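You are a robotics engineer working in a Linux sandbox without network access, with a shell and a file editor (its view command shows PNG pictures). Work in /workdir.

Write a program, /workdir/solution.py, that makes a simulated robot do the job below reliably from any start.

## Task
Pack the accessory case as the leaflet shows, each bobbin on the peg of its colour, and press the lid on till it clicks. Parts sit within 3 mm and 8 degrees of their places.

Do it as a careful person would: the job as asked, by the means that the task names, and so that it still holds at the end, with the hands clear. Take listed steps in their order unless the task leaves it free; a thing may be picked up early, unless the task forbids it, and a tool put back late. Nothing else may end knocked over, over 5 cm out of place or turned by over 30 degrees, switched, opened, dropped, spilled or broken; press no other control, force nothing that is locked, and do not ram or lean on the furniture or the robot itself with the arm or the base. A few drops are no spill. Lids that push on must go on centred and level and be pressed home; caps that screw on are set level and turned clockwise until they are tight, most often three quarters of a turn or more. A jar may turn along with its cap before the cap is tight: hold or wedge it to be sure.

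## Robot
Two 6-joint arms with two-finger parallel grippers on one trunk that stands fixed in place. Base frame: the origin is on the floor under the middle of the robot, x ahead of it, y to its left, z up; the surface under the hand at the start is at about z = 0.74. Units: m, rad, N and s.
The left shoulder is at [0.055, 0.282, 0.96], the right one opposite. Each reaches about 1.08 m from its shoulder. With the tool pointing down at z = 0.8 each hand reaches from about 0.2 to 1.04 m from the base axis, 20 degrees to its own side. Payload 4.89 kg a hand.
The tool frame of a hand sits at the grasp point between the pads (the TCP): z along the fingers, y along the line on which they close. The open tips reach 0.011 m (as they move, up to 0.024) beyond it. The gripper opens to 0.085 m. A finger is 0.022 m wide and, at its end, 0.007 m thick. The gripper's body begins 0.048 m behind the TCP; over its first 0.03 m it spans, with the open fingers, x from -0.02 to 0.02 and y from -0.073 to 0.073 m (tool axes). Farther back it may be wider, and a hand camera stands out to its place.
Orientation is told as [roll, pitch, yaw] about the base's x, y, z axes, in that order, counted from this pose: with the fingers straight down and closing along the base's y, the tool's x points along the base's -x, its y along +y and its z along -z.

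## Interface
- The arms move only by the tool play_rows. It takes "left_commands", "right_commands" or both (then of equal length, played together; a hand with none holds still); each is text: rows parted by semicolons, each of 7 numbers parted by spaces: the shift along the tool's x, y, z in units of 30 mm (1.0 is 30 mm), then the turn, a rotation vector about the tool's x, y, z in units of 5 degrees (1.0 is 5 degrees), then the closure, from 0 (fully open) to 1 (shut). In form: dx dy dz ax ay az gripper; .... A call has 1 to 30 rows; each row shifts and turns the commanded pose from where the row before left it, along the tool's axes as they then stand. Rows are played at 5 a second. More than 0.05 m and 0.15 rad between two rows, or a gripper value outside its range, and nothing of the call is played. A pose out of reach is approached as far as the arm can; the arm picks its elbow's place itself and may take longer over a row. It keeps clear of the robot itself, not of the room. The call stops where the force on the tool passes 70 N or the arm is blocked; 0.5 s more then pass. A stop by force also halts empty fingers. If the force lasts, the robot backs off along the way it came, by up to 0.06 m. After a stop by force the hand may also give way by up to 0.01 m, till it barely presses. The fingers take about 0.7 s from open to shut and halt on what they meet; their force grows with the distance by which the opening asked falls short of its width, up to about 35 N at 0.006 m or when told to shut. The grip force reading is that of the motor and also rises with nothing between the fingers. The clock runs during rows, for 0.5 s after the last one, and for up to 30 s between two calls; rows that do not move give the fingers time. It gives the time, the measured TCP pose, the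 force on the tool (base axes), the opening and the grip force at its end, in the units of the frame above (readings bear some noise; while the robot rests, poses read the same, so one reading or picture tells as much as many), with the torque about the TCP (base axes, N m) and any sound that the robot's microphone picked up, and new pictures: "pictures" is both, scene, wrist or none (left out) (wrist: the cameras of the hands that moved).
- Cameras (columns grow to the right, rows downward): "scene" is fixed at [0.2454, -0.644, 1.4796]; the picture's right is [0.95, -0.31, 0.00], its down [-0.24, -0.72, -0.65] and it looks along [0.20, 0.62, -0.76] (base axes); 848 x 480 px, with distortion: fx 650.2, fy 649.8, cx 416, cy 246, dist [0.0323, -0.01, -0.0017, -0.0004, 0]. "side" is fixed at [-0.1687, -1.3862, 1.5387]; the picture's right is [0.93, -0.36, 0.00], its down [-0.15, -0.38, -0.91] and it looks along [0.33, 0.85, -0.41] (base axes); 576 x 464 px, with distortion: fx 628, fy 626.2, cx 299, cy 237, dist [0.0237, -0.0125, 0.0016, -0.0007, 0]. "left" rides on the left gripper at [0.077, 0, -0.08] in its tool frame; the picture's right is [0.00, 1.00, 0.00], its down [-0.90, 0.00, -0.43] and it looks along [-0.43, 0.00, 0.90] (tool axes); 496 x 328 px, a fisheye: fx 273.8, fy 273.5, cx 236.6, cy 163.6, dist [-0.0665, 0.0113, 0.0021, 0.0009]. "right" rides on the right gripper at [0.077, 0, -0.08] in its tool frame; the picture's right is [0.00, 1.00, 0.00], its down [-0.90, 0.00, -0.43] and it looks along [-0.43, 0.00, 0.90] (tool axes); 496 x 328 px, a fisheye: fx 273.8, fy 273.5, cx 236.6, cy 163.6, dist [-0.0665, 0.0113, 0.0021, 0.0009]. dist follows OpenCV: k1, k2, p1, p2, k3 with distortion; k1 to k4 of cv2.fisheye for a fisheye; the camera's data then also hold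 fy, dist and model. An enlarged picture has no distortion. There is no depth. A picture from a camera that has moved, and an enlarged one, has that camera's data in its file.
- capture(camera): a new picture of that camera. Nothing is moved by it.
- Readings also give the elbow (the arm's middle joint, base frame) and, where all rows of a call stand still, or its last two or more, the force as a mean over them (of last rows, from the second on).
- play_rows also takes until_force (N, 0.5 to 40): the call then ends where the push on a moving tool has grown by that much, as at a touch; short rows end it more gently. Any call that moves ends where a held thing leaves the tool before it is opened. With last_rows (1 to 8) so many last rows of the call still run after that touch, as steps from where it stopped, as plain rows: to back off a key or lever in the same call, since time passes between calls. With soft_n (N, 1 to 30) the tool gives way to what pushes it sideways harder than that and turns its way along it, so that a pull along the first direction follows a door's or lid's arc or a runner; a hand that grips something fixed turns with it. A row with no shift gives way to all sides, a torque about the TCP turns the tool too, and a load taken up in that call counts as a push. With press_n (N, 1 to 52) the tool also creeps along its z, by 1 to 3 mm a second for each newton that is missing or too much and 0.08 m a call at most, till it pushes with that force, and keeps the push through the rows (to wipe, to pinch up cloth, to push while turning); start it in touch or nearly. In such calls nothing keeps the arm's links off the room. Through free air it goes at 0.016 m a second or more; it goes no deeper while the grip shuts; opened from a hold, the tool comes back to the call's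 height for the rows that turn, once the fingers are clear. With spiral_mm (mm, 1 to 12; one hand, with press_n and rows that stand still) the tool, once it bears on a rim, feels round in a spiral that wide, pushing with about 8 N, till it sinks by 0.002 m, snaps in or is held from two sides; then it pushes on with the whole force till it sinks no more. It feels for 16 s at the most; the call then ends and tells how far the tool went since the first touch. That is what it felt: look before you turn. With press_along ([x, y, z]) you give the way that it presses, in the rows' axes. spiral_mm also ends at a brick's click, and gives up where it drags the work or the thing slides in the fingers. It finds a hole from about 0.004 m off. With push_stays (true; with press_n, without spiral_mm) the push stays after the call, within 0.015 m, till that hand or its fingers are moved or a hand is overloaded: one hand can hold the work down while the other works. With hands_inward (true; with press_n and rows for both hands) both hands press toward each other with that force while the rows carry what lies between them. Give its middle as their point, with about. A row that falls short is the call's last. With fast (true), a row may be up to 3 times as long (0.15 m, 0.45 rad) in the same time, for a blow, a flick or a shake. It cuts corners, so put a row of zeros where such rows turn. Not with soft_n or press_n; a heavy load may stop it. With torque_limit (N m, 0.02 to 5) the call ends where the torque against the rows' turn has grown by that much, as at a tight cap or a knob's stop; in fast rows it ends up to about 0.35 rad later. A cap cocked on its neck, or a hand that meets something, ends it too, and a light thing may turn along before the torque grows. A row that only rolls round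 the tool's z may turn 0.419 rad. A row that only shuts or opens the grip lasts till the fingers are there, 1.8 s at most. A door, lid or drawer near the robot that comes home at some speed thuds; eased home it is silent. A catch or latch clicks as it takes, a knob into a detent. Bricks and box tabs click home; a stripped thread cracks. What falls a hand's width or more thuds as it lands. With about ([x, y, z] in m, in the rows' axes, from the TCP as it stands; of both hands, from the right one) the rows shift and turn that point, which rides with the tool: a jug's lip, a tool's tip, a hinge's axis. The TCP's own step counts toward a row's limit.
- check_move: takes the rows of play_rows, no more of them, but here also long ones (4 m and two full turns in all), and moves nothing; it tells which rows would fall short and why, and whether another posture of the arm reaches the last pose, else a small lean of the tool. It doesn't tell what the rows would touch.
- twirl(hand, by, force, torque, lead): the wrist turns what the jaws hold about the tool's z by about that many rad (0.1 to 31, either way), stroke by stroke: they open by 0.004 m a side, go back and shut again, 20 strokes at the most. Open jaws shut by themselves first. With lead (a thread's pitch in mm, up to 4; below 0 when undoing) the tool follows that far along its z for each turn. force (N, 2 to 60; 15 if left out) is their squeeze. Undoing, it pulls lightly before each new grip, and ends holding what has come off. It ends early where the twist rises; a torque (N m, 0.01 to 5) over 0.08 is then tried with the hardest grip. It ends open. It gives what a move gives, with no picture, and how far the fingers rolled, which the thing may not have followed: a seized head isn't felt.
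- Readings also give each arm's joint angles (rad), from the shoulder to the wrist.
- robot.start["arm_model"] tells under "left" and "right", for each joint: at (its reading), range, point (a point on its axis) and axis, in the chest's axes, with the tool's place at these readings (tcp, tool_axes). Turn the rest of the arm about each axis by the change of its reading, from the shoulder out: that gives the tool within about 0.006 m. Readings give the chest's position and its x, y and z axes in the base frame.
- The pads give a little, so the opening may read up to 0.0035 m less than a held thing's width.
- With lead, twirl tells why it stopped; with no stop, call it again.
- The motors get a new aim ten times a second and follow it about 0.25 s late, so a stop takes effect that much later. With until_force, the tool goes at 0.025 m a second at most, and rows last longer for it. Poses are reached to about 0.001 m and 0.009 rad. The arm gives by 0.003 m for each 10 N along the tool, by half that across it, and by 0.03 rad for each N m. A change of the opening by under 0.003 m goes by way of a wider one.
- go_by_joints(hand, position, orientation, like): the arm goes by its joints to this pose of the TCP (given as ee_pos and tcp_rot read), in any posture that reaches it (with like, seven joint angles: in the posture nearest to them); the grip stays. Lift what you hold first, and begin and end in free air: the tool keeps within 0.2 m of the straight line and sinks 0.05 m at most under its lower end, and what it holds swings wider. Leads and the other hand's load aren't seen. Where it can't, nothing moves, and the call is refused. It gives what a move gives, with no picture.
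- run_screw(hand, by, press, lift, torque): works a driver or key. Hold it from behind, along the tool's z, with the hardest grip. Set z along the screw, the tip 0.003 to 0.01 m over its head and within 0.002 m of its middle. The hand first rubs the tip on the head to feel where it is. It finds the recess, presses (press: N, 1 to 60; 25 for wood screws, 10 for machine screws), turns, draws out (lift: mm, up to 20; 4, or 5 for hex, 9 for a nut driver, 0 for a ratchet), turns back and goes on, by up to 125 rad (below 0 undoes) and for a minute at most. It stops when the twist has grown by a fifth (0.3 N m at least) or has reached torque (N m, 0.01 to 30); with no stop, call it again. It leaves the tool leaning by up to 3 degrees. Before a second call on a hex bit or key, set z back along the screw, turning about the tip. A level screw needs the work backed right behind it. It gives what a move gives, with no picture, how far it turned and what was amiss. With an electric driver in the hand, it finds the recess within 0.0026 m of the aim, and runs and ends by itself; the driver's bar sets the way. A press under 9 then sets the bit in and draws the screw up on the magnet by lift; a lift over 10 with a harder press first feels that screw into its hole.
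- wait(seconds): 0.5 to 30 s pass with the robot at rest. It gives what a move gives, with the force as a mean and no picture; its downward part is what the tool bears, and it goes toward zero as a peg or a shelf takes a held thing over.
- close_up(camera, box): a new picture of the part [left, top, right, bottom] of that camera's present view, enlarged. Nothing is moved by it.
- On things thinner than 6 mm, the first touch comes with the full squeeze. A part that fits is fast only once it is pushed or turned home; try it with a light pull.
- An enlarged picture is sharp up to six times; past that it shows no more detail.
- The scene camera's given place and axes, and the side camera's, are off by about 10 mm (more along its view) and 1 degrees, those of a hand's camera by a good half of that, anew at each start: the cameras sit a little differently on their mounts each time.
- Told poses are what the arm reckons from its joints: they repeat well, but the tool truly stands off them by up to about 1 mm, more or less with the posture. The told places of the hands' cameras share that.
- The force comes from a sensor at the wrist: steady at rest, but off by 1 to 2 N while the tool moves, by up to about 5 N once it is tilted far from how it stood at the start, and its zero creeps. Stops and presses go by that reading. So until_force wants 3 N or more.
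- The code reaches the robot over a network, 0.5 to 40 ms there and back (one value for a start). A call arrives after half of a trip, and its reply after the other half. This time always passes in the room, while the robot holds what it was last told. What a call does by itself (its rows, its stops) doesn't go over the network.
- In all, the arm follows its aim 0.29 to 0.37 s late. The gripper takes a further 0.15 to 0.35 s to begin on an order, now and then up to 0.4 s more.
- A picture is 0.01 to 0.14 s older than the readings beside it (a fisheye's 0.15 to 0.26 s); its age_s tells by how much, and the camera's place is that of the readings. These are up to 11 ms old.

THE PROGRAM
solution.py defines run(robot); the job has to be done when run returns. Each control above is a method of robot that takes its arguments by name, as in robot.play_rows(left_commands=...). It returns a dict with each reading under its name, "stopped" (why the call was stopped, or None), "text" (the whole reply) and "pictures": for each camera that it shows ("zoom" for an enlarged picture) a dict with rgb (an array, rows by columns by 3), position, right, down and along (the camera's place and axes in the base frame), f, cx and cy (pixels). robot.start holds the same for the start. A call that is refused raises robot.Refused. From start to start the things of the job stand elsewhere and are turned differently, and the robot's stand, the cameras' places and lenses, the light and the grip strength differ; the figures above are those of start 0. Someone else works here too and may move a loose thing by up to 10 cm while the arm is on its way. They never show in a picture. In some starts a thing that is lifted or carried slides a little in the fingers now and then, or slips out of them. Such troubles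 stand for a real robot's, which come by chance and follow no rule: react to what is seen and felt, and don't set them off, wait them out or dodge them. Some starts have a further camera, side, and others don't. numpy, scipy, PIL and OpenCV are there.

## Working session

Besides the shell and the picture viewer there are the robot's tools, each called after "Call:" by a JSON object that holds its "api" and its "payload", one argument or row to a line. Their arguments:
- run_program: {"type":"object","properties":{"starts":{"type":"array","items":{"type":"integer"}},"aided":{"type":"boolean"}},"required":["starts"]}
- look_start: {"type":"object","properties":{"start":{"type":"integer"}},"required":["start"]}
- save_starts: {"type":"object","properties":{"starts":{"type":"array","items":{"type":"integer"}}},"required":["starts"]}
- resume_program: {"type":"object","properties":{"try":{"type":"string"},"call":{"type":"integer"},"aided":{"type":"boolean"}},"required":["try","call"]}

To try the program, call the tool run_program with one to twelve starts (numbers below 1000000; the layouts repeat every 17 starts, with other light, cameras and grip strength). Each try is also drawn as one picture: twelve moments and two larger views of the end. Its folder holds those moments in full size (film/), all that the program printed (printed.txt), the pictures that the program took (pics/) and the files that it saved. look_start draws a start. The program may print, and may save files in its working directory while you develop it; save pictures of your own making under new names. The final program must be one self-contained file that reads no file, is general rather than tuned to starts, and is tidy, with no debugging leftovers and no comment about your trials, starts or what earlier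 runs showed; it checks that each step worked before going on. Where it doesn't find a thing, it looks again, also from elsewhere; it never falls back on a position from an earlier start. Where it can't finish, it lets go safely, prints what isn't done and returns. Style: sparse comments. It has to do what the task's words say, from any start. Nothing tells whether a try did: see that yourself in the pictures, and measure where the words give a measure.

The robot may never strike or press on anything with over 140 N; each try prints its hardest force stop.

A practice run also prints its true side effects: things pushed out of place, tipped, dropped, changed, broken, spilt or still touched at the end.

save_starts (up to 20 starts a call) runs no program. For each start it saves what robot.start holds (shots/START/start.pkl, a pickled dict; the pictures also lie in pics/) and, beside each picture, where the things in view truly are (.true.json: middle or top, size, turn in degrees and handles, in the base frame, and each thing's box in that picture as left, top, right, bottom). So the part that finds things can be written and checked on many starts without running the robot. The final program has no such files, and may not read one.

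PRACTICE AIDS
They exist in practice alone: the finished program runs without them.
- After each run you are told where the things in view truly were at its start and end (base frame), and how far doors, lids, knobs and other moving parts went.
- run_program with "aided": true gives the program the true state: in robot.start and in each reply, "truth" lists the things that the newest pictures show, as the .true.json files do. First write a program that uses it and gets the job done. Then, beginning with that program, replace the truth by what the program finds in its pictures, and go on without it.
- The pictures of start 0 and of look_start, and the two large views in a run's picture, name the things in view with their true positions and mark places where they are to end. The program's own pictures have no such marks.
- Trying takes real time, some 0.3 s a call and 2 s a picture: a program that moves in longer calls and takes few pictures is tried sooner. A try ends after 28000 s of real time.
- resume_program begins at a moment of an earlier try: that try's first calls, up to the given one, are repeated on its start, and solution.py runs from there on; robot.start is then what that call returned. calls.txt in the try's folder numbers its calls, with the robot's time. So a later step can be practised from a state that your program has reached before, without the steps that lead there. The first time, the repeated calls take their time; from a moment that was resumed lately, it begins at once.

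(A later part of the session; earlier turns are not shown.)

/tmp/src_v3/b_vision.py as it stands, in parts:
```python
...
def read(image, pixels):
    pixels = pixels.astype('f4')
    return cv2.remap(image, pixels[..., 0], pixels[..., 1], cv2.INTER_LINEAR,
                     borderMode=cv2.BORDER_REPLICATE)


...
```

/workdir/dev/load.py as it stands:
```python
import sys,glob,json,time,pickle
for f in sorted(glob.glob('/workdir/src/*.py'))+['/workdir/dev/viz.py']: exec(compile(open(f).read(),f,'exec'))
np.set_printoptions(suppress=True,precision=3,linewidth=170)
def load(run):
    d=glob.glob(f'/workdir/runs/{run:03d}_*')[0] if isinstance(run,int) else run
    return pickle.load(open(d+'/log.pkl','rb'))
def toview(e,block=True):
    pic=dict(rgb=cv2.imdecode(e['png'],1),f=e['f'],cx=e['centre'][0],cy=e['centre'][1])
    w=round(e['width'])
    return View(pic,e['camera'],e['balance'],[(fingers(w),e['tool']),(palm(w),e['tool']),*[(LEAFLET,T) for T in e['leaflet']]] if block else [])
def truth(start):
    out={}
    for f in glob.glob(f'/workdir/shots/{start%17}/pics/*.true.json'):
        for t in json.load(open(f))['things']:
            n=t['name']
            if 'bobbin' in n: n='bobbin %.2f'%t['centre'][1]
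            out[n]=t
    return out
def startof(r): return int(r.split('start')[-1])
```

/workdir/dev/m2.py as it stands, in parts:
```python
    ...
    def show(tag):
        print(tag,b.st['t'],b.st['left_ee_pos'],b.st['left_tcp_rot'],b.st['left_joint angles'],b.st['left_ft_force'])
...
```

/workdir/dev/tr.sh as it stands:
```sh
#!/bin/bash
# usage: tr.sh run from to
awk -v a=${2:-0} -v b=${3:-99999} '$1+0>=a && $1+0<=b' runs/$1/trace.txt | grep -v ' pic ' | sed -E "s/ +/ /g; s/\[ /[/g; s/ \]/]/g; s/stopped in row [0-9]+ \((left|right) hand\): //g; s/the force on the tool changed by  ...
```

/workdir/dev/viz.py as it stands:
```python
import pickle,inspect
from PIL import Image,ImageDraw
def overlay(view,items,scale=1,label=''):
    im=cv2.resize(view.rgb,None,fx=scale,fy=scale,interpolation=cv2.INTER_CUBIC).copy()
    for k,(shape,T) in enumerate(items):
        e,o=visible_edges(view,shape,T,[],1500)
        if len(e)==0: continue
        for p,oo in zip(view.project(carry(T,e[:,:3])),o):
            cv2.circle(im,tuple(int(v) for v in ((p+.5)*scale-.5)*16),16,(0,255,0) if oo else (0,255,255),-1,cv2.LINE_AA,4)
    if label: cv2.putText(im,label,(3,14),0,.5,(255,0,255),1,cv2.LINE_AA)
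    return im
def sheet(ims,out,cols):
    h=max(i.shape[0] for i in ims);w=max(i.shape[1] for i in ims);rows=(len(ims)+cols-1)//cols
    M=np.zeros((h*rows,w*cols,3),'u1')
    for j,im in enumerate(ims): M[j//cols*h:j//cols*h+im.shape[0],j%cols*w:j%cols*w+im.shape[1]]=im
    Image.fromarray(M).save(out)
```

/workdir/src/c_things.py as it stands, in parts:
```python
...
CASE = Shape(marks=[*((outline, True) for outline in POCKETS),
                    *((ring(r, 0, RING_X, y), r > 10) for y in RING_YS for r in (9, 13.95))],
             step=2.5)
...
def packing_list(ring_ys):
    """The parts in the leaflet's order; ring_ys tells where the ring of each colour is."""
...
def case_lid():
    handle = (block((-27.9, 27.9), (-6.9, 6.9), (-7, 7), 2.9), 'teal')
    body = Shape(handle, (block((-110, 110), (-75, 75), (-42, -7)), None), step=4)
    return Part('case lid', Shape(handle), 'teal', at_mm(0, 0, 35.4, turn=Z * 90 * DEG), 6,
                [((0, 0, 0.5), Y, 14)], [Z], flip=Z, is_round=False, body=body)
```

Call:
{"api": "run_program", "payload": {
  "starts": [34,36,49,37,40,44]
}}

```text
start 34: the program ran to its end; ended at 782 s after 442 calls; force stops 0; side effects: none; picture: runs/010_start34/film.png
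truly, at the start (base frame, m): plastic bobbin middle [0.34, 0.045, 0.767], turned -90.0 degrees; plastic bobbin middle [0.34, -0.015, 0.767], turned -90.0 degrees; plastic bobbin middle [0.34, 0.105, 0.767], turned -90.0 degrees; spool stopper middle [0.257, -0.079, 0.748], turned -125.0 degrees; copper thimble middle [0.331, -0.099, 0.763], turned -48.0 degrees; tape measure middle [0.286, 0.292, 0.761], turned 95.0 degrees; oil dropper middle [0.566, 0.341, 0.776], turned 41.0 degrees; needle tube middle [0.53, 0.255, 0.765], turned 150.0 degrees; buttonhole slide middle [0.463, 0.362, 0.748], turned 47.0 degrees; cleaning brush middle [0.259, 0.199, 0.754], turned -61.0 degrees; case lid middle [0.365, -0.268, 0.775], turned -15.0 degrees; accessory case middle [0.47, 0.005, 0.767], turned -90.0 degrees; accessory leaflet middle [0.709, 0.04, 0.873], turned -85.0 degrees; accessory board middle [0.425, 0.005, 0.753], turned -90.0 degrees
truly, at the end (base frame, m): plastic bobbin middle [0.464, 0.089, 0.774], turned -59.0 degrees; plastic bobbin middle [0.464, 0.053, 0.774], turned -51.0 degrees; plastic bobbin middle [0.465, 0.017, 0.774], turned 94.0 degrees; spool stopper middle [0.514, 0.021, 0.776], turned 82.0 degrees; copper thimble middle [0.422, 0.089, 0.778], turned 142.0 degrees; tape measure middle [0.515, 0.077, 0.77], turned 12.0 degrees; oil dropper middle [0.512, -0.053, 0.772], turned 0.0 degrees; needle tube middle [0.464, -0.054, 0.77], turned 0.0 degrees; buttonhole slide middle [0.422, 0.028, 0.77], turned -90.0 degrees; cleaning brush middle [0.422, -0.057, 0.769], turned -90.0 degrees; case lid middle [0.47, 0.005, 0.786], turned -90.0 degrees
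t 782 cpu 105  dropper:the oil dropper has moved;  dropper:the oil dropper has moved;  dropper:the oil dropper has moved

start 36: the program ran to its end; ended at 879 s after 483 calls; force stops 0; side effects: none; picture: runs/010_start36/film.png
truly, at the start (base frame, m): plastic bobbin middle [0.49, 0.095, 0.767], turned -90.0 degrees; plastic bobbin middle [0.49, 0.035, 0.767], turned -90.0 degrees; plastic bobbin middle [0.49, 0.155, 0.767], turned -90.0 degrees; spool stopper middle [0.436, -0.095, 0.761], turned 77.0 degrees; copper thimble middle [0.772, 0.061, 0.748], turned -94.0 degrees; tape measure middle [0.623, 0.344, 0.761], turned 136.0 degrees; oil dropper middle [0.59, 0.404, 0.776], turned 172.0 degrees; needle tube middle [0.68, 0.305, 0.765], turned 166.0 degrees; buttonhole slide middle [0.408, 0.11, 0.748], turned -95.0 degrees; cleaning brush middle [0.679, 0.215, 0.76], turned 143.0 degrees; case lid middle [0.59, -0.167, 0.777], turned 0.0 degrees; accessory case middle [0.62, 0.055, 0.767], turned -90.0 degrees; accessory leaflet middle [0.871, -0.022, 0.873], turned -96.0 degrees; accessory board middle [0.575, 0.055, 0.753], turned -90.0 degrees
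truly, at the end (base frame, m): plastic bobbin middle [0.614, 0.139, 0.774], turned -34.0 degrees; plastic bobbin middle [0.614, 0.103, 0.774], turned 17.0 degrees; plastic bobbin middle [0.614, 0.067, 0.774], turned -90.0 degrees; spool stopper middle [0.664, 0.071, 0.776], turned -57.0 degrees; copper thimble middle [0.572, 0.139, 0.778], turned -17.0 degrees; tape measure middle [0.664, 0.127, 0.77], turned 72.0 degrees; oil dropper middle [0.665, -0.003, 0.772], turned -180.0 degrees; needle tube middle [0.614, -0.002, 0.77], turned -167.0 degrees; buttonhole slide middle [0.572, 0.079, 0.77], turned -90.0 degrees; cleaning brush middle [0.571, -0.007, 0.769], turned -90.0 degrees; case lid middle [0.62, 0.055, 0.786], turned 90.0 degrees
t 879 cpu 102  dropper:the oil dropper has moved

start 49: the program ran to its end; ended at 564 s after 320 calls; force stops 0; side effects: none; picture: runs/010_start49/film.png
truly, at the start (base frame, m): plastic bobbin middle [0.54, 0.045, 0.767], turned -90.0 degrees; plastic bobbin middle [0.54, -0.015, 0.767], turned -90.0 degrees; plastic bobbin middle [0.54, 0.105, 0.767], turned -90.0 degrees; spool stopper middle [0.467, 0.017, 0.757], turned 121.0 degrees; copper thimble middle [0.687, 0.357, 0.75], turned -150.0 degrees; tape measure middle [0.467, 0.297, 0.758], turned 102.0 degrees; oil dropper middle [0.477, 0.119, 0.789], turned -120.0 degrees; needle tube middle [0.73, 0.255, 0.765], turned 155.0 degrees; buttonhole slide middle [0.551, 0.186, 0.761], turned -118.0 degrees; cleaning brush middle [0.788, -0.011, 0.746], turned -98.0 degrees; case lid middle [0.644, -0.262, 0.777], turned 176.0 degrees; accessory board middle [0.625, 0.005, 0.753], turned -90.0 degrees; accessory case middle [0.67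, 0.005, 0.767], turned -90.0 degrees
truly, at the end (base frame, m): plastic bobbin middle [0.664, 0.089, 0.774], turned -34.0 degrees; plastic bobbin middle [0.664, 0.053, 0.774], turned -91.0 degrees; plastic bobbin middle [0.664, 0.017, 0.774], turned -134.0 degrees; spool stopper middle [0.714, 0.021, 0.776], turned -17.0 degrees; copper thimble middle [0.687, 0.357, 0.75], turned -150.0 degrees; tape measure middle [0.713, 0.077, 0.77], turned 14.0 degrees; oil dropper middle [0.715, -0.054, 0.772], turned 0.0 degrees; needle tube middle [0.73, 0.255, 0.765], turned 162.0 degrees; buttonhole slide middle [0.551, 0.186, 0.761], turned -118.0 degrees; cleaning brush middle [0.788, -0.011, 0.746], turned -98.0 degrees; case lid middle [0.644, -0.262, 0.777], turned 176.0 degrees; accessory case middle [0.67, 0.005, 0.767], turned -90.0 degrees; accessory board middle [0.625, 0.005, 0.753], turned -90.0 degrees; accessory leaflet middle [0.944, 0.045, 0.873], turned -94.0 degrees
Not in place: needle tube, cleaning brush, buttonhole slide, copper thimble, case lid (the needle tube could not be put in its place)
t 564 cpu 92 dle tube:eedle tube could not be put in its place

start 37: the program ran to its end; ended at 1411 s after 726 calls; force stops 1, the hardest at 70 N; side effects: none; picture: runs/010_start37/film.png
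truly, at the start (base frame, m): plastic bobbin middle [0.34, 0.045, 0.767], turned -90.0 degrees; plastic bobbin middle [0.34, -0.015, 0.767], turned -90.0 degrees; plastic bobbin middle [0.34, 0.105, 0.767], turned -90.0 degrees; spool stopper middle [0.297, -0.11, 0.761], turned -86.0 degrees; copper thimble middle [0.25, 0.068, 0.75], turned -90.0 degrees; tape measure middle [0.306, 0.262, 0.761], turned -64.0 degrees; oil dropper middle [0.614, 0.27, 0.776], turned -98.0 degrees; needle tube middle [0.53, 0.255, 0.765], turned 146.0 degrees; buttonhole slide middle [0.342, 0.358, 0.748], turned 90.0 degrees; cleaning brush middle [0.371, -0.055, 0.76], turned 92.0 degrees; case lid middle [0.424, -0.292, 0.777], turned -149.0 degrees; accessory case middle [0.47, 0.005, 0.767], turned -90.0 degrees; accessory leaflet middle [0.742, 0.054, 0.873], turned -91.0 degrees; accessory board middle [0.425, 0.005, 0.753], turned -90.0 degrees
truly, at the end (base frame, m): plastic bobbin middle [0.464, 0.088, 0.774], turned 33.0 degrees; plastic bobbin middle [0.464, 0.053, 0.774], turned -43.0 degrees; plastic bobbin middle [0.464, 0.016, 0.774], turned 22.0 degrees; spool stopper middle [0.514, 0.02, 0.776], turned -15.0 degrees; copper thimble middle [0.422, 0.088, 0.778], turned -143.0 degrees; tape measure middle [0.514, 0.077, 0.77], turned -141.0 degrees; oil dropper middle [0.514, -0.053, 0.772], turned -180.0 degrees; needle tube middle [0.464, -0.053, 0.77], turned 0.0 degrees; buttonhole slide middle [0.421, 0.029, 0.77], turned 90.0 degrees; cleaning brush middle [0.422, -0.057, 0.769], turned -90.0 degrees; case lid middle [0.47, 0.004, 0.786], turned 90.0 degrees
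t 1411 cpu 301  dropper:the oil dropper has moved;  dropper:the oil dropper has moved

start 40: the program ran to its end; ended at 946 s after 505 calls; force stops 0; side effects: none; picture: runs/010_start40/film.png
truly, at the start (base frame, m): plastic bobbin middle [0.54, 0.095, 0.767], turned -90.0 degrees; plastic bobbin middle [0.54, 0.035, 0.767], turned -90.0 degrees; plastic bobbin middle [0.54, 0.155, 0.767], turned -90.0 degrees; spool stopper middle [0.595, 0.2, 0.761], turned -124.0 degrees; copper thimble middle [0.722, 0.205, 0.763], turned -121.0 degrees; tape measure middle [0.459, 0.261, 0.756], turned 13.0 degrees; oil dropper middle [0.653, 0.205, 0.789], turned -76.0 degrees; needle tube middle [0.73, 0.305, 0.765], turned 154.0 degrees; buttonhole slide middle [0.463, 0.152, 0.758], turned -49.0 degrees; cleaning brush middle [0.641, 0.393, 0.747], turned 27.0 degrees; case lid middle [0.634, -0.231, 0.777], turned 52.0 degrees; accessory case middle [0.67, 0.055, 0.767], turned -90.0 degrees; accessory board middle [0.625, 0.055, 0.753], turned -90.0 degrees; accessory leaflet middle [0.943, 0.059, 0.873], turned -74.0 degrees
truly, at the end (base frame, m): plastic bobbin middle [0.664, 0.139, 0.774], turned -76.0 degrees; plastic bobbin middle [0.664, 0.104, 0.774], turned -104.0 degrees; plastic bobbin middle [0.664, 0.068, 0.774], turned 32.0 degrees; spool stopper middle [0.714, 0.072, 0.776], turned 165.0 degrees; copper thimble middle [0.722, 0.205, 0.763], turned -121.0 degrees; tape measure middle [0.714, 0.128, 0.77], turned -62.0 degrees; oil dropper middle [0.715, -0.002, 0.772], turned 0.0 degrees; needle tube middle [0.664, -0.003, 0.77], turned -180.0 degrees; buttonhole slide middle [0.622, 0.079, 0.77], turned 90.0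 degrees; cleaning brush middle [0.621, -0.006, 0.769], turned -90.0 degrees; case lid middle [0.634, -0.231, 0.777], turned 52.0 degrees; accessory leaflet middle [0.943, 0.059, 0.873], turned -74.0 degrees; accessory case middle [0.67, 0.055, 0.767], turned -90.0 degrees; accessory board middle [0.625, 0.055, 0.753], turned -90.0 degrees
Not in place: buttonhole slide, copper thimble, case lid (the buttonhole slide was not found)
t 946 cpu 222 le slide:e slide cannot be set down as it is held; le slide:e slide cannot be set down as it is held; le slide:e slide cannot be set down as it is held; le slide:e slide cannot be set down as it is held; le slide:e slide cannot be set down as it is held; le slide:e slide cannot be set down as it is held; le slide:e slide cannot be set down as it is held; le slide:e slide cannot be set down as it i

start 44: the program ran to its end; ended at 738 s after 412 calls; force stops 0; side effects: none; picture: runs/010_start44/film.png
truly, at the start (base frame, m): plastic bobbin middle [0.39, 0.145, 0.767], turned -90.0 degrees; plastic bobbin middle [0.39, 0.085, 0.767], turned -90.0 degrees; plastic bobbin middle [0.39, 0.205, 0.767], turned -90.0 degrees; spool stopper middle [0.317, 0.059, 0.757], turned 176.0 degrees; copper thimble middle [0.361, -0.002, 0.763], turned -167.0 degrees; tape measure middle [0.314, 0.12, 0.757], turned 176.0 degrees; oil dropper middle [0.325, 0.439, 0.776], turned -33.0 degrees; needle tube middle [0.58, 0.355, 0.765], turned 156.0 degrees; buttonhole slide middle [0.352, 0.279, 0.761], turned -127.0 degrees; cleaning brush middle [0.526, 0.363, 0.76], turned -109.0 degrees; case lid middle [0.494, -0.214, 0.776], turned -176.0 degrees; accessory case middle [0.52, 0.105, 0.767], turned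 -90.0 degrees; accessory board middle [0.475, 0.105, 0.753], turned -90.0 degrees; accessory leaflet middle [0.772, 0.149, 0.873], turned -96.0 degrees
truly, at the end (base frame, m): plastic bobbin middle [0.514, 0.19, 0.774], turned -31.0 degrees; plastic bobbin middle [0.514, 0.153, 0.774], turned -68.0 degrees; plastic bobbin middle [0.514, 0.118, 0.774], turned 27.0 degrees; spool stopper middle [0.564, 0.121, 0.776], turned 27.0 degrees; copper thimble middle [0.472, 0.189, 0.778], turned -5.0 degrees; tape measure middle [0.564, 0.178, 0.77], turned -107.0 degrees; oil dropper middle [0.564, 0.047, 0.772], turned -1.0 degrees; needle tube middle [0.513, 0.048, 0.77], turned -179.0 degrees; buttonhole slide middle [0.472, 0.13, 0.77], turned -90.0 degrees; cleaning brush middle [0.472, 0.044, 0.769], turned -90.0 degrees; case lid middle [0.52, 0.105, 0.786], turned -90.0 degrees
t 738 cpu 96  dropper:the oil dropper has moved;  dropper:the oil dropper has moved
```

```bash
cd /workdir && dev/tr.sh 010_start34 0 230 170 | grep -v -E "^[0-9.]+ sight (spool|tape|yellow|blue|red|needle|clean|button|copper|case)" | head -70
```

```text
 8.6 calibrate left
 20.5 calibrate case [471.1 5.2 768.2] z[0 0 100] mount [1.8 -0.3 0.1]mm [0.4 0.1 0.]deg
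 52.5 sight case lid n7 merit 0.94 [-106.4 -274.5 25.5] z[0 0 100]
 52.5 sight cleaning brush n7 merit 0.82 [-211. 193.4 -14.3] z[-25 1 97]
 52.5 sight oil dropper n7 merit 0.80 [96. 336. 7.5] z[0 0 100]
 52.5 sight needle tube n7 merit 0.73 [59.9 250. -3.2] z[0 -100 0]
 52.5 sight tape measure n7 merit 0.81 [-184.3 286.4 -6.3] z[0 0 100]
 52.5 sight copper thimble n7 merit 0.76 [-137.9 -104. -7.1] z[-2 -5 100]
 52.5 sight yellow bobbin n7 merit 0.89 [-130.1 99.8 -1.2] z[0 0 100]
 52.5 sight blue bobbin n7 merit 0.87 [-129.9 -20.1 -1.1] z[0 0 100]
 52.5 sight red bobbin n7 merit 0.80 [-129.9 39.9 -1.] z[0 0 100]
 52.5 sight buttonhole slide n7 merit 0.69 [-7.2 356.7 -20.2] z[0 0 100]
 52.5 sight spool stopper n7 merit 0.85 [-212.8 -84.3 -19.6] z[0 0 100]
 52.5 pack oil dropper
 52.5 locate oil dropper
 76.2 sight oil dropper n1 merit 0.74 [96.3 335.7 7.7] z[1 0 100]
 82.5 sight oil dropper n2 merit 0.84 [95.7 336. 8.6] z[0 0 100]
 82.5 is_seated False oil dropper [51.7 393.8 4.6]mm [-90. 0. 0.1]deg
 82.5 pick [95.7 336. 8.6] z[0 0 100]
 89.5 approach left w20 seat tool [93.7 357.2 1.9] z[8 -86 -50]
 89.5 pick fit score 0.09 [-0.3 0.2 -0.1]mm [-0. -0.1 -0.]deg 
 89.5 !! pick Setback('the oil dropper has moved')
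 89.5 recover 
 90.8 grip asked 34.0 width 34.5 force 0.0
 90.8 locate oil dropper
 95.7 sight oil dropper n1 merit 0.90 [95.7 336.7 7.7] z[0 1 100]
 102.0 sight oil dropper n2 merit 0.83 [95.8 336.2 8.4] z[0 0 100]
 102.0 is_seated False oil dropper [51.8 394. 4.4]mm [-90.1 0. 0.1]deg
 102.0 pick [95.8 336.2 8.4] z[0 0 100]
 108.4 play {} | the arm was blocked; the commanded pose is now the measured one | at [125.2 410.9 125.9] F[2.4 0.2 0.8] w33.5 | ['the left forearm leant on something, up
 108.4 !! travel Setback('the arm was blocked; the commanded pose is now the measured one')
 112.1 approach left w20 seat tool [112.5 349.3 1.8] z[-68 -54 -50]
 112.1 pick fit score 0.00 [-0. -0. -0.]mm [0.1 0. -0.1]deg 
 112.1 !! pick Setback('the oil dropper has moved')
 112.1 recover 
 113.4 grip asked 34.0 width 33.5 force 0.0
 113.4 locate oil dropper
 118.4 sight oil dropper n1 merit 0.90 [96. 336.7 7.4] z[1 0 100]
 124.6 sight oil dropper n2 merit 0.74 [95.4 336.2 8.6] z[0 0 100]
 124.6 is_seated False oil dropper [51.4 394. 4.6]mm [-90. -0. -0.1]deg
 124.6 pick [95.4 336.2 8.6] z[0 0 100]
 135.0 approach left w20 seat tool [116.5 339.2 11.] z[-86 -12 -50]
 135.0 pick fit score 0.17 [0.4 0. -0.2]mm [0. 0.1 0.]deg 
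 135.0 !! pick Setback('the oil dropper has moved')
 135.0 recover 
 136.3 grip asked 34.0 width 34.5 force 0.0
 136.3 locate oil dropper
 141.3 sight oil dropper n1 merit 0.89 [96.2 335.9 8.1] z[1 0 100]
 147.5 sight oil dropper n2 merit 0.83 [95.6 335.8 9.2] z[0 0 100]
 147.5 is_seated False oil dropper [51.6 393.6 5.2]mm [-90. -0. -0.]deg
 147.5 pick [95.6 335.8 9.2] z[0 0 100]
 153.7 approach left w20 seat tool [84.4 353.9 2.6] z[46 -74 -50]
 153.7 pick fit score 0.46 [-0.4 0.5 -0.2]mm [-0.1 -0.1 -0.1]deg 
 162.1 grip asked 11.0 width 20.0 force 18.7
 162.1 place None
 168.7 sight_held score 0.78 [0.1 0. 0.4]mm [0.2 -0.4 -0.1]deg
 168.7 sight_case [-0.1 0.7 0.1]mm [0. 0. -0.]deg
 168.7 align [-0. 0.8 0.4]mm [-0.4 0. -0.]deg goal [44. -50.4 25.7] z[0 49 -87]
 171.7 sight_held score 0.87 [-0. -0. 0.]mm [0.2 -0. -0.1]deg
 171.7 sight_case [0.1 0.7 0.]mm [-0. 0. -0.1]deg
 171.7 align [0.1 -0.1 -0.]mm [-0. 0. -0.1]deg goal [44.1 -50.5 25.7] z[0 49 -87]
 175.5 play {'until_force': 4} | TOUCH | at [44. -52. 26.4] F[-0.9 -1.5 2.6] w20.0 
 177.2 grip asked 27.0 width 26.7 force 0.1
 179.6 sight_case [-0.1 0.7 0.2]mm [0. -0. 0.1]deg
 179.6 locate oil dropper
 184.6 sight_case [0.3 0.2 -0.]mm [0. 0. 0.]deg
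 184.6 sight oil dropper n2 merit 0.82 [42.2 -58. 4.4] z[0 -100 0]
 184.6 is_seated True oil dropper [-2.1 -0.4 0.4]mm [0. 0. -0.]deg
 184.6 pack spool stopper
 184.6 locate spool stopper
```

```bash
cd /workdir && grep -n "pack needle" runs/010_start49/trace.txt; dev/tr.sh 010_start49 0 9999 190 | awk '/pack needle/{f=1} f' | head -60
```

```text
254: 448.3 pack needle tube
 448.3 pack needle tube
 448.3 locate needle tube
 452.9 sight needle tube n1 merit 0.70 [61.1 250.6 -3.5] z[0 -100 0]
 458.5 sight needle tube n2 merit 0.79 [60.4 250.6 -3.2] z[0 -100 0]
 458.5 is_seated False needle tube [65.6 308.4 -5.2]mm [-0.1 -0. -0.]deg
 458.5 pick [60.4 250.6 -3.2] z[0 -100 0]
 458.5 !! travel Setback('there is no clear way')
 458.5 recover 
 461.4 grip asked 85.0 width 85.3 force 0.2
 461.4 locate needle tube
 464.4 sight needle tube n1 merit 0.80 [60. 250.7 -3.4] z[0 -100 0]
 470.1 sight needle tube n2 merit 0.77 [60.1 250.5 -3.1] z[0 100 0]
 470.1 is_seated False needle tube [65.3 308.4 -5.1]mm [0.1 0. 0.]deg
 470.1 pick [60.1 250.5 -3.1] z[0 100 0]
 470.1 !! travel Setback('there is no clear way')
 470.1 recover 
 472.8 grip asked 85.0 width 85.3 force 0.1
 472.8 locate needle tube
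 475.8 sight needle tube n1 merit 0.70 [60.7 250.5 -3.5] z[-1 100 0]
 481.5 sight needle tube n2 merit 0.78 [60.3 250.5 -3.3] z[0 100 0]
 481.5 is_seated False needle tube [65.5 308.4 -5.3]mm [-0. -0. 0.]deg
 481.5 pick [60.3 250.5 -3.3] z[0 100 0]
 481.5 !! travel Setback('there is no clear way')
 481.5 recover 
 484.1 grip asked 85.0 width 85.3 force 0.2
 484.1 locate needle tube
 487.1 sight needle tube n1 merit 0.78 [60.1 250.7 -3.4] z[0 100 0]
 492.7 sight needle tube n2 merit 0.76 [60.1 250.5 -3.2] z[0 -100 0]
 492.7 is_seated False needle tube [65.3 308.4 -5.2]mm [-0. -0. 0.]deg
 492.7 pick [60.1 250.5 -3.2] z[0 -100 0]
 492.7 !! travel Setback('there is no clear way')
 492.7 recover 
 495.4 grip asked 85.0 width 85.3 force 0.1
 495.4 locate needle tube
 498.4 sight needle tube n1 merit 0.71 [61.1 250.4 -4.3] z[-3 100 3]
 504.1 sight needle tube n2 merit 0.77 [60.1 250.4 -3.2] z[0 100 0]
 504.1 is_seated False needle tube [65.3 308.3 -5.2]mm [-0.1 -0. 0.]deg
 504.1 pick [60.1 250.4 -3.2] z[0 100 0]
 504.1 !! travel Setback('there is no clear way')
 504.1 recover 
 506.8 grip asked 85.0 width 85.3 force 0.0
 506.8 locate needle tube
 509.8 sight needle tube n1 merit 0.78 [59.9 251. -3.3] z[0 -100 0]
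 515.5 sight needle tube n2 merit 0.76 [60. 250.5 -3.1] z[0 100 0]
 515.5 is_seated False needle tube [65.2 308.4 -5.1]mm [0. 0. 0.]deg
 515.5 pick [60. 250.5 -3.1] z[0 100 0]
 515.5 !! travel Setback('there is no clear way')
 515.5 recover 
 518.3 grip asked 85.0 width 85.3 force 0.0
 518.3 locate needle tube
 521.3 sight needle tube n1 merit 0.71 [60.9 250.5 -3.4] z[-1 100 0]
 527.0 sight needle tube n2 merit 0.79 [60.3 250.5 -3.1] z[0 -100 0]
 527.0 is_seated False needle tube [65.4 308.4 -5.1]mm [-0.1 -0. 0.]deg
 527.0 pick [60.3 250.5 -3.1] z[0 -100 0]
 527.0 !! travel Setback('there is no clear way')
 527.0 recover 
 529.8 grip asked 85.0 width 85.3 force 0.1
 529.8 locate needle tube
 532.8 sight needle tube n1 merit 0.82 [59.9 250.7 -3.4] z[0 -100 0]
 538.5 sight needle tube n2 merit 0.76 [60.1 250.3 -3.4] z[0 -100 0]
```

```bash
cd /workdir && grep -h "leant\|blocked\|70 N\|force on the tool pass" runs/010_*/trace.txt | cut -c1-700; sed -n 1,3p runs/010_start49/calls.txt | cut -c1-300; grep -n "check_move" runs/010_start49/calls.txt | tail -5 | cut -c1-200; dev/tr.sh 010_start49 0 9999 150 | grep -E "approach|calibrate|pack|!!" | head -30; cat runs/010_start49/trace.txt | grep " pic " | awk '{print $1,$3,$4}' | tail -32 | tr '\n' ';'
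```

```text
 108.4     -> play {} | stopped in row 23 (left hand): the arm was blocked; the commanded pose is now the measured one | at [125.2 410.9 125.9] F[2.4 0.2 0.8] w33.5 | ["left joints allow a turn about the tool's z of: [3.316, -2.618]", 'the left forearm leant on something, up to 18 N', 'stops so far: 1', 'stopped in row 23 (left hand): the arm was blocked; the commanded pose is now the measured one']
 108.4     !! travel Setback('stopped in row 23 (left hand): the arm was blocked; the commanded pose is now the measured one')
 137.1     -> play {} | stopped in row 21 (left hand): the arm was blocked; the commanded pose is now the measured one | at [-13.1 421.6 131.6] F[-0.9  1.4  0.5] w34.4 | ["left joints allow a turn about the tool's z of: [3.316, -2.618]", 'the left forearm leant on something, up to 37 N', 'stops so far: 1', 'stopped in row 21 (left hand): the arm was blocked; the commanded pose is now the measured one']
 137.1     !! travel Setback('stopped in row 21 (left hand): the arm was blocked; the commanded pose is now the measured one')
 138.2     -> play {} | stopped in row 3 (left hand): the arm was blocked; the commanded pose is now the measured one | at [-11.2 421.2 131.4] F[-1.3  0.8  0. ] w34.4 | ["left joints allow a turn about the tool's z of: [3.316, -2.618]", 'the left forearm leant on something, up to 17 N', 'stops so far: 2', 'stopped in row 3 (left hand): the arm was blocked; the commanded pose is now the measured one']
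 138.2     !! travel Setback('stopped in row 3 (left hand): the arm was blocked; the commanded pose is now the measured one')
1319.0     -> play {} | stopped in row 23 (left hand): the force on the tool passed its limit at 70 N (the readings are from after the stop); the commanded pose is now the measured one | at [-277.5  640.2  179.3] F[-1.1 -1.3 -0.6] w85.2 | ["left joints allow a turn about the tool's z of: [5.76, -0.349]", 'stops so far: 1, the hardest at 70 N', 'stopped in row 23 (left hand): the force on the tool passed its limit at 70 N (the readings are from after the stop); the commanded pose is now the measured one']
1319.0     !! travel Setback('stopped in row 23 (left hand): the force on the tool passed its limit at 70 N (the readings are from after the stop); the commanded pose is now the measured one')
1397.1     -> play {'until_force': 4} | stopped in row 9 (left hand): the force on the tool changed by as much as was asked; the commanded pose now lies on the row's line, as far along as the tool got | at [ 0.4 -1.4 55.5] F[-1.7  0.5 -1.2] w13.9 | ["left joints allow a turn about the tool's z of: [1.92, -4.014]", 'stops so far: 1, the hardest at 70 N', "stopped in row 9 (left hand): the force on the tool changed by as much as was asked; the commanded pose now lies on the row's line, as far along as the tool got"]
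1399.7     -> play {'press_n': 28, 'press_along': [-0.010077782980885635, -0.008235641787789093, 0.9999067976254415]} | None | at [-0.1 -1.1 53.7] F[-7.1  5.  26.1] w13.9 | ["left joints allow a turn about the tool's z of: [1.92, -4.014]", 'heard: snap', 'stops so far: 1, the hardest at 70 N']
1401.5     -> play {'press_n': 2, 'press_along': [-0.010077782980885635, -0.008235641787789093, 0.9999067976254415]} | None | at [-0.1 -1.1 53.8] F[-0.6  0.4 -1.6] w13.9 | ["left joints allow a turn about the tool's z of: [1.92, -4.014]", 'stops so far: 1, the hardest at 70 N']
1 0.2 s check_move
2 4.3 s play_rows
3 4.3 s check_move
303:303 533.7 s check_move
307:307 541.3 s check_move
310:310 545.1 s check_move
314:314 552.8 s check_move
317:317 556.6 s check_move
 8.4 calibrate left
 21.3 calibrate case [670.6 4.9 768.1] z[0 0 100] mount [-0.2 1. -5.6]mm [0.2 -0.6 0.1]deg
 91.2 pack oil dropper
 108.7 calibrate right
 123.2 calibrate case [669.5 5.6 767.7] z[0 0 100] mount [-9.2 -1. 9.9]mm [-0.5 0.2 -0.2]deg
 129.8 approach right w20 seat tool [-198.8 93.4 24.] z[24 83 -50]
 166.9 pack spool stopper
 203.8 approach right w14 seat tool [-215.6 11.9 8.2] z[55 0 -84]
 255.1 pack tape measure
 277.6 approach right w44 seat tool [-213.9 291.6 7.6] z[52 0 -85]
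 308.8 pack yellow bobbin
 326.7 approach right w20 seat tool [-129.8 100.2 19.7] z[0 0 -100]
 356.0 pack blue bobbin
 371.7 approach right w20 seat tool [-129.8 -19.9 19.4] z[0 0 -100]
 402.9 pack red bobbin
 418.5 approach right w20 seat tool [-129.8 40.2 19.7] z[0 0 -100]
 448.3 pack needle tube
 458.5 !! travel Setback('there is no clear way')
 470.1 !! travel Setback('there is no clear way')
 481.5 !! travel Setback('there is no clear way')
 492.7 !! travel Setback('there is no clear way')
 504.1 !! travel Setback('there is no clear way')
 515.5 !! travel Setback('there is no clear way')
 527.0 !! travel Setback('there is no clear way')
 538.5 !! travel Setback('there is no clear way')
 550.0 !! travel Setback('there is no clear way')
 561.4 !! travel Setback('there is no clear way')
 564.2 !! pack Failure('the needle tube could not be put in its place')
 564.2 !! travel Setback('there is no clear way')
386.2 64 right;397.1 65 right;402.9 66 right;407.1 67 right;413.2 68 right;418.5 69 right;430.6 70 right;430.6 71 right;433.5 72 right;433.5 73 right;442.2 74 right;448.3 75 right;452.9 76 right;458.5 77 right;464.4 78 right;470.1 79 right;475.8 80 right;481.5 81 right;487.1 82 right;492.7 83 right;498.4 84 right;504.1 85 right;509.8 86 right;515.5 87 right;521.3 88 right;527.0 89 right;532.8 90 right;538.5 91 right;544.2 92 right;550.0 93 right;555.7 94 right;561.4 95 right;
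```

```bash
cd /workdir && cat > dev/show.py <<'E'
# show.py RUN i j k ... : logged pictures with their fits
exec(open('/workdir/dev/load.py').read())
D=load('runs/'+sys.argv[1]);L=D['log']
P={p.name:p.shape for p in [case_lid(),*packing_list(dict(yellow=12,blue=48,red=84))]};P['case']=CASE
idx=[int(a) for a in sys.argv[2:] if a.isdigit()] or [i for i,e in enumerate(L) if e['by'][1]==sys.argv[2] and (len(sys.argv)<4 or sys.argv[3] in str(e['part']))]
ims=[]
for i in idx[:24]:
    e=L[i];v=toview(e);s=(400 if len(idx)>4 else 700)/max(v.size)
    ims.append(overlay(v,[(P[n],T) for n,T in e['fits'][-3:] if 'raw' not in sys.argv],s,'%d t%.0f %s %s'%(i,e['t'],e['by'][1],e['part'])))
sheet(ims,'view/a.png',4 if len(idx)>4 else 2)
E
python dev/show.py 010_start34 pick dropper
```

```text
(no output)
```

View /workdir/view/a.png

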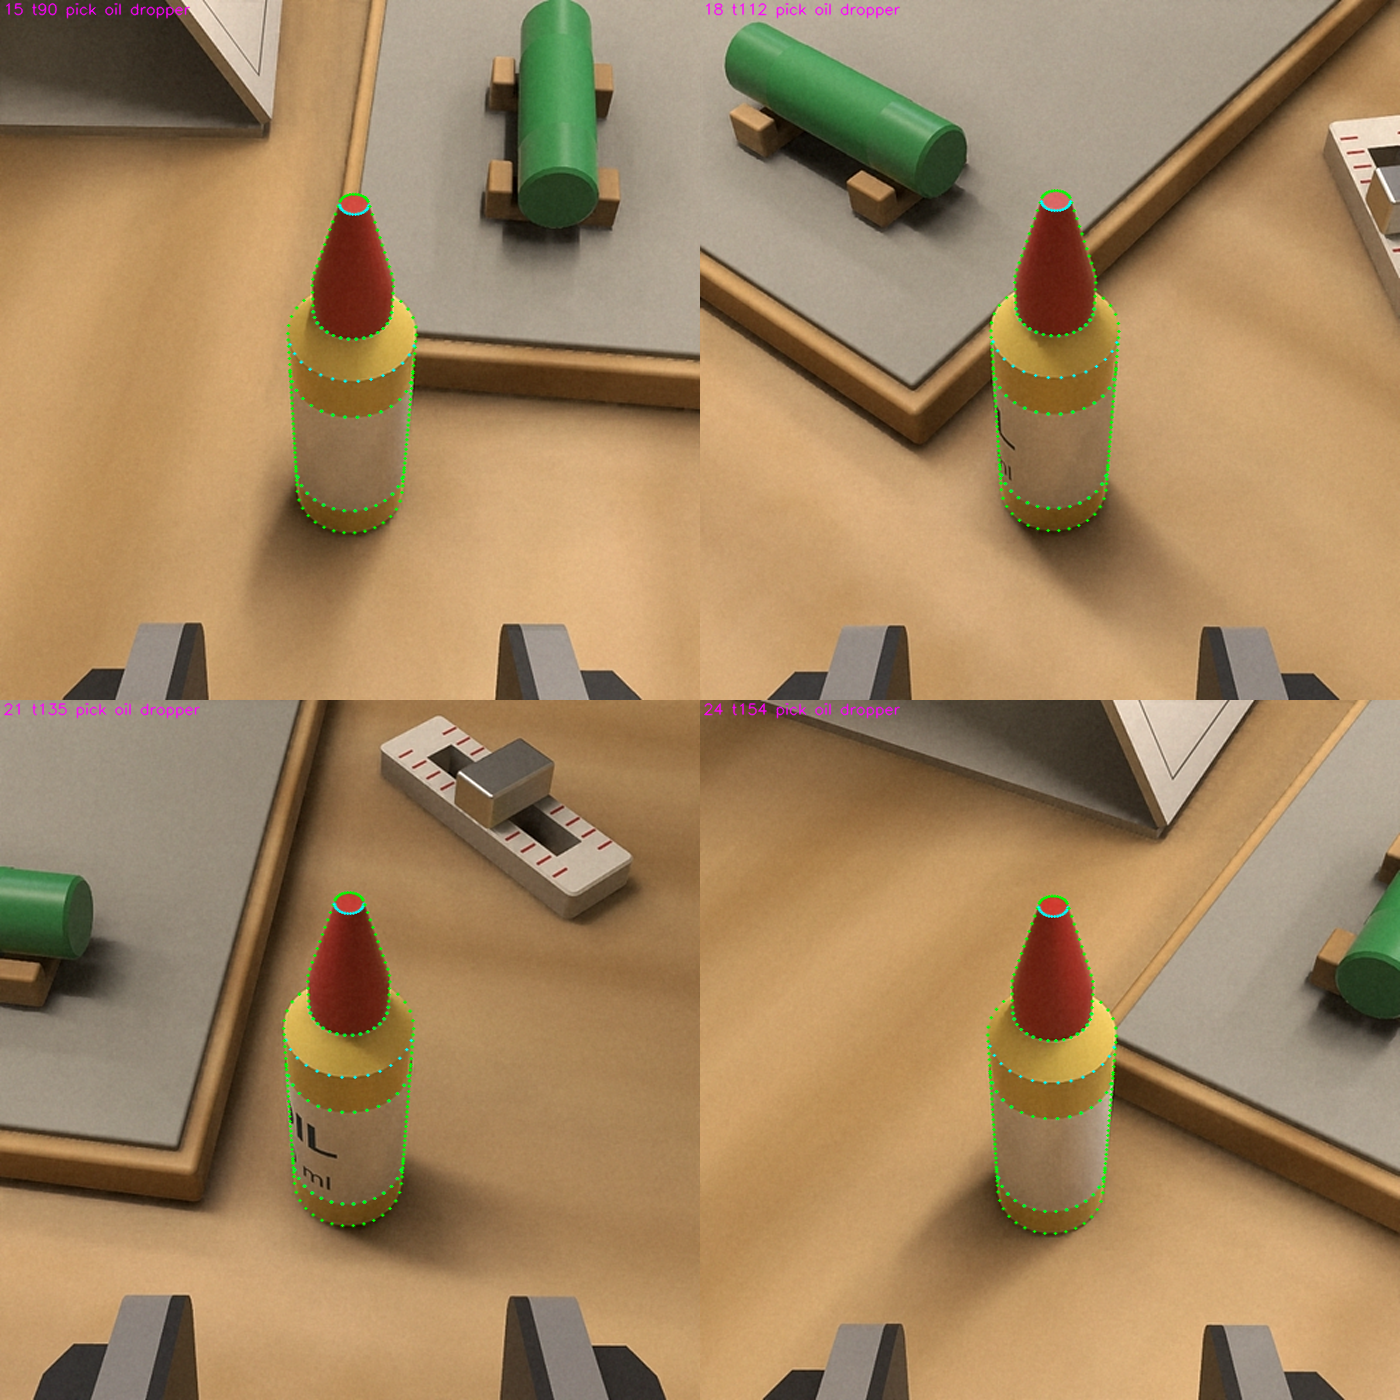

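View /workdir/runs/010_start37/film.png

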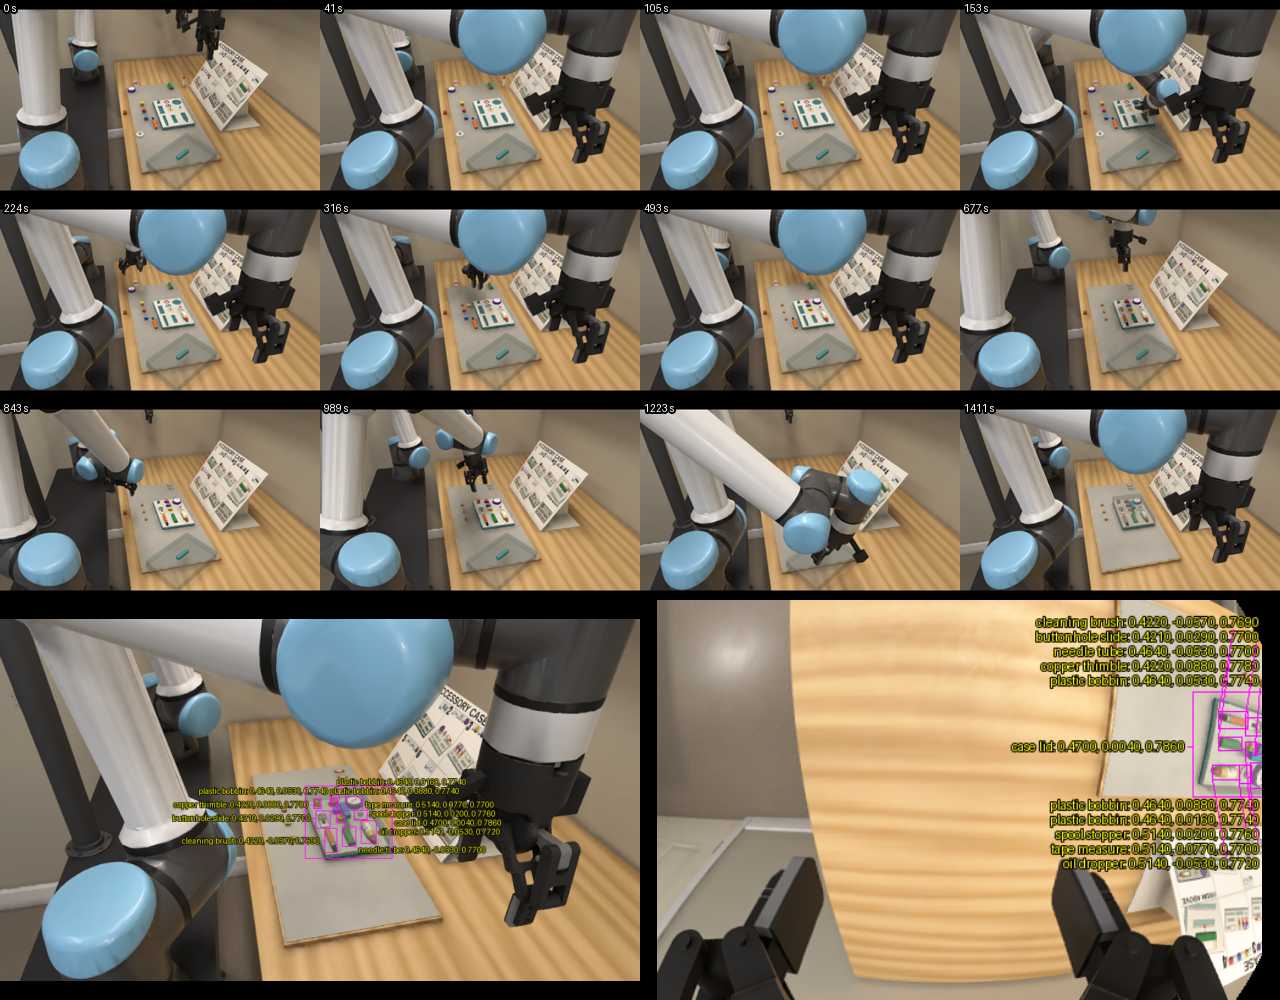

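```bash
cd /workdir && dev/tr.sh 010_start37 0 9999 150 | grep -E "approach|calibrate|pack|!!|strays|locate|sight (case|copper|button|clean|needle|tape|spool)" | awk '$1>640' | head -70
```

```text
 649.1 locate buttonhole slide
 655.0 sight buttonhole slide n2 merit 0.45 [-47.1 24.4 2.4] z[-4 -2 100]
 662.9 sight buttonhole slide n3 merit 0.43 [-47.1 24.3 1.6] z[-2 0 100]
 670.5 sight buttonhole slide n4 merit 0.43 [-47. 24. 2.2] z[-1 1 100]
 677.4 sight buttonhole slide n1 merit 0.57 [-44.9 23.8 2.4] z[0 0 -100]
 687.7 sight buttonhole slide n1 merit 0.53 [-46.6 24.8 3.4] z[4 -3 100]
 699.6 sight buttonhole slide n2 merit 0.43 [-47.1 24.7 2.3] z[1 -2 100]
 706.9 sight buttonhole slide n3 merit 0.44 [-47.2 24.6 2.1] z[2 -1 100]
 712.4 sight buttonhole slide n1 merit 0.54 [-60.5 16.2 23.7] z[-18 -96 22]
 722.0 sight buttonhole slide n1 merit 0.49 [-58.7 34.7 22.8] z[-2 -94 -35]
 728.6 sight buttonhole slide n2 merit 0.45 [-47.4 24.2 2.2] z[0 1 100]
 736.5 sight buttonhole slide n2 merit 0.51 [-48.4 23.6 6.7] z[-7 -12 99]
 742.2 approach right w19 seat tool [-50.1 20.6 30.7] z[7 12 -99]
 771.8 locate buttonhole slide
 777.0 sight buttonhole slide n2 merit 0.41 [-47.9 24.3 1.6] z[1 0 100]
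 789.3 sight buttonhole slide n3 merit 0.40 [-47.8 24.3 1.7] z[1 0 100]
 795.7 sight buttonhole slide n4 merit 0.46 [32.9 -37.9 18.3] z[-54 0 -84]
 801.8 sight buttonhole slide n1 merit 0.63 [-47.7 1.7 16.5] z[0 -88 -48]
 811.7 sight buttonhole slide n1 merit 0.47 [-47.9 24.4 2.5] z[0 0 100]
 818.5 sight buttonhole slide n2 merit 0.45 [-47.6 24.2 2.1] z[-1 -1 100]
 831.0 sight buttonhole slide n3 merit 0.46 [-47.7 24.4 2.3] z[-1 -2 100]
 831.0 pack copper thimble
 831.0 locate copper thimble
 837.1 sight copper thimble n1 merit 0.92 [-219.3 62.4 -18.8] z[0 0 100]
 843.1 sight copper thimble n2 merit 0.91 [-219.3 62.4 -18.8] z[0 0 100]
 850.4 approach right w17 seat tool [-219.3 62.3 -0.6] z[0 0 -100]
 874.4 locate copper thimble
 880.4 sight copper thimble n2 merit 0.79 [-47.8 83.3 9.1] z[0 0 100]
 880.4 strays 
 890.4 strays ['buttonhole slide']
 890.4 pack buttonhole slide
 890.4 locate buttonhole slide
 894.9 sight buttonhole slide n1 merit 0.58 [-39.9 32.5 25.3] z[-6 -87 -48]
 906.2 sight buttonhole slide n2 merit 0.38 [-47.1 26.2 4.7] z[0 -10 100]
 913.9 sight buttonhole slide n3 merit 0.42 [-47.7 24.1 1.8] z[0 0 100]
 919.5 sight buttonhole slide n1 merit 0.62 [-51.2 2.4 19.2] z[33 94 -3]
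 929.8 sight buttonhole slide n1 merit 0.49 [-48.3 24.2 2.4] z[0 -1 100]
 936.5 sight buttonhole slide n2 merit 0.45 [-47.9 24.1 2.] z[0 -1 100]
 949.0 sight buttonhole slide n3 merit 0.44 [-47.8 24.2 2.] z[0 -1 100]
 955.2 sight buttonhole slide n1 merit 0.80 [-49.7 25.6 11.8] z[2 0 100]
 961.3 sight buttonhole slide n1 merit 0.53 [-47.4 23.9 3.3] z[4 4 100]
 968.4 sight buttonhole slide n2 merit 0.44 [-47.9 24.1 2.] z[3 1 100]
 975.9 sight buttonhole slide n3 merit 0.44 [-47.9 24.2 2.] z[4 0 100]
 981.9 sight buttonhole slide n1 merit 0.72 [-45.7 26.3 8.2] z[-3 -1 100]
 988.4 sight buttonhole slide n1 merit 0.43 [-47.6 23.9 1.7] z[-1 -2 100]
 995.0 sight buttonhole slide n2 merit 0.43 [-49.2 26.1 6.] z[6 -3 100]
1001.8 sight buttonhole slide n3 merit 0.44 [-47.8 24.1 2.1] z[3 -1 100]
1007.1 sight buttonhole slide n1 merit 0.65 [-50.5 -1.5 20.9] z[-6 84 54]
1017.1 sight buttonhole slide n1 merit 0.53 [-47.8 23.6 2.6] z[4 3 100]
1029.0 sight buttonhole slide n2 merit 0.46 [-47.7 24. 2.] z[0 -2 100]
1036.6 sight buttonhole slide n3 merit 0.43 [-47.6 24.2 2.3] z[-3 -2 100]
1043.4 sight buttonhole slide n1 merit 0.66 [-43.6 20.6 8.6] z[-99 0 11]
1053.9 sight buttonhole slide n1 merit 0.46 [-48.1 24.5 2.5] z[0 -1 100]
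1061.0 sight buttonhole slide n2 merit 0.43 [-47.7 24.3 2.1] z[-1 -1 100]
1072.9 sight buttonhole slide n3 merit 0.42 [-47.7 24.3 2.1] z[0 -1 100]
1079.4 sight buttonhole slide n1 merit 0.55 [-270.6 217. 3.5] z[4 -97 23]
1079.4 !! travel Setback('there is no clear way')
1079.4 !! travel Setback('there is no clear way')
1079.4 !! travel Setback('there is no clear way')
1079.4 !! travel Setback('there is no clear way')
1079.4 !! travel Setback('there is no clear way')
1079.4 !! travel Setback('there is no clear way')
1087.8 sight buttonhole slide n1 merit 0.56 [-17.6 116.4 31.2] z[-22 -79 56]
1096.6 sight buttonhole slide n1 merit 0.50 [-49.8 100.4 13.1] z[80 -1 -60]
1103.2 sight buttonhole slide n2 merit 0.31 [-47. 42. 24.2] z[-19 96 19]
1110.8 sight buttonhole slide n2 merit 0.56 [-49.6 -28.1 11.] z[78 1 -62]
1117.3 sight buttonhole slide n1 merit 0.60 [-110.3 -383.8 -0.5] z[-14 95 -28]
1127.9 sight buttonhole slide n1 merit 0.38 [-126.1 -310.1 -17.3] z[-1 77 64]
1139.6 sight buttonhole slide n2 merit 0.32 [-73.2 -384.3 6.] z[94 34 6]
1151.5 sight buttonhole slide n2 merit 0.21 [-69.3 -328.5 -12.1] z[-21 59 -78]
```

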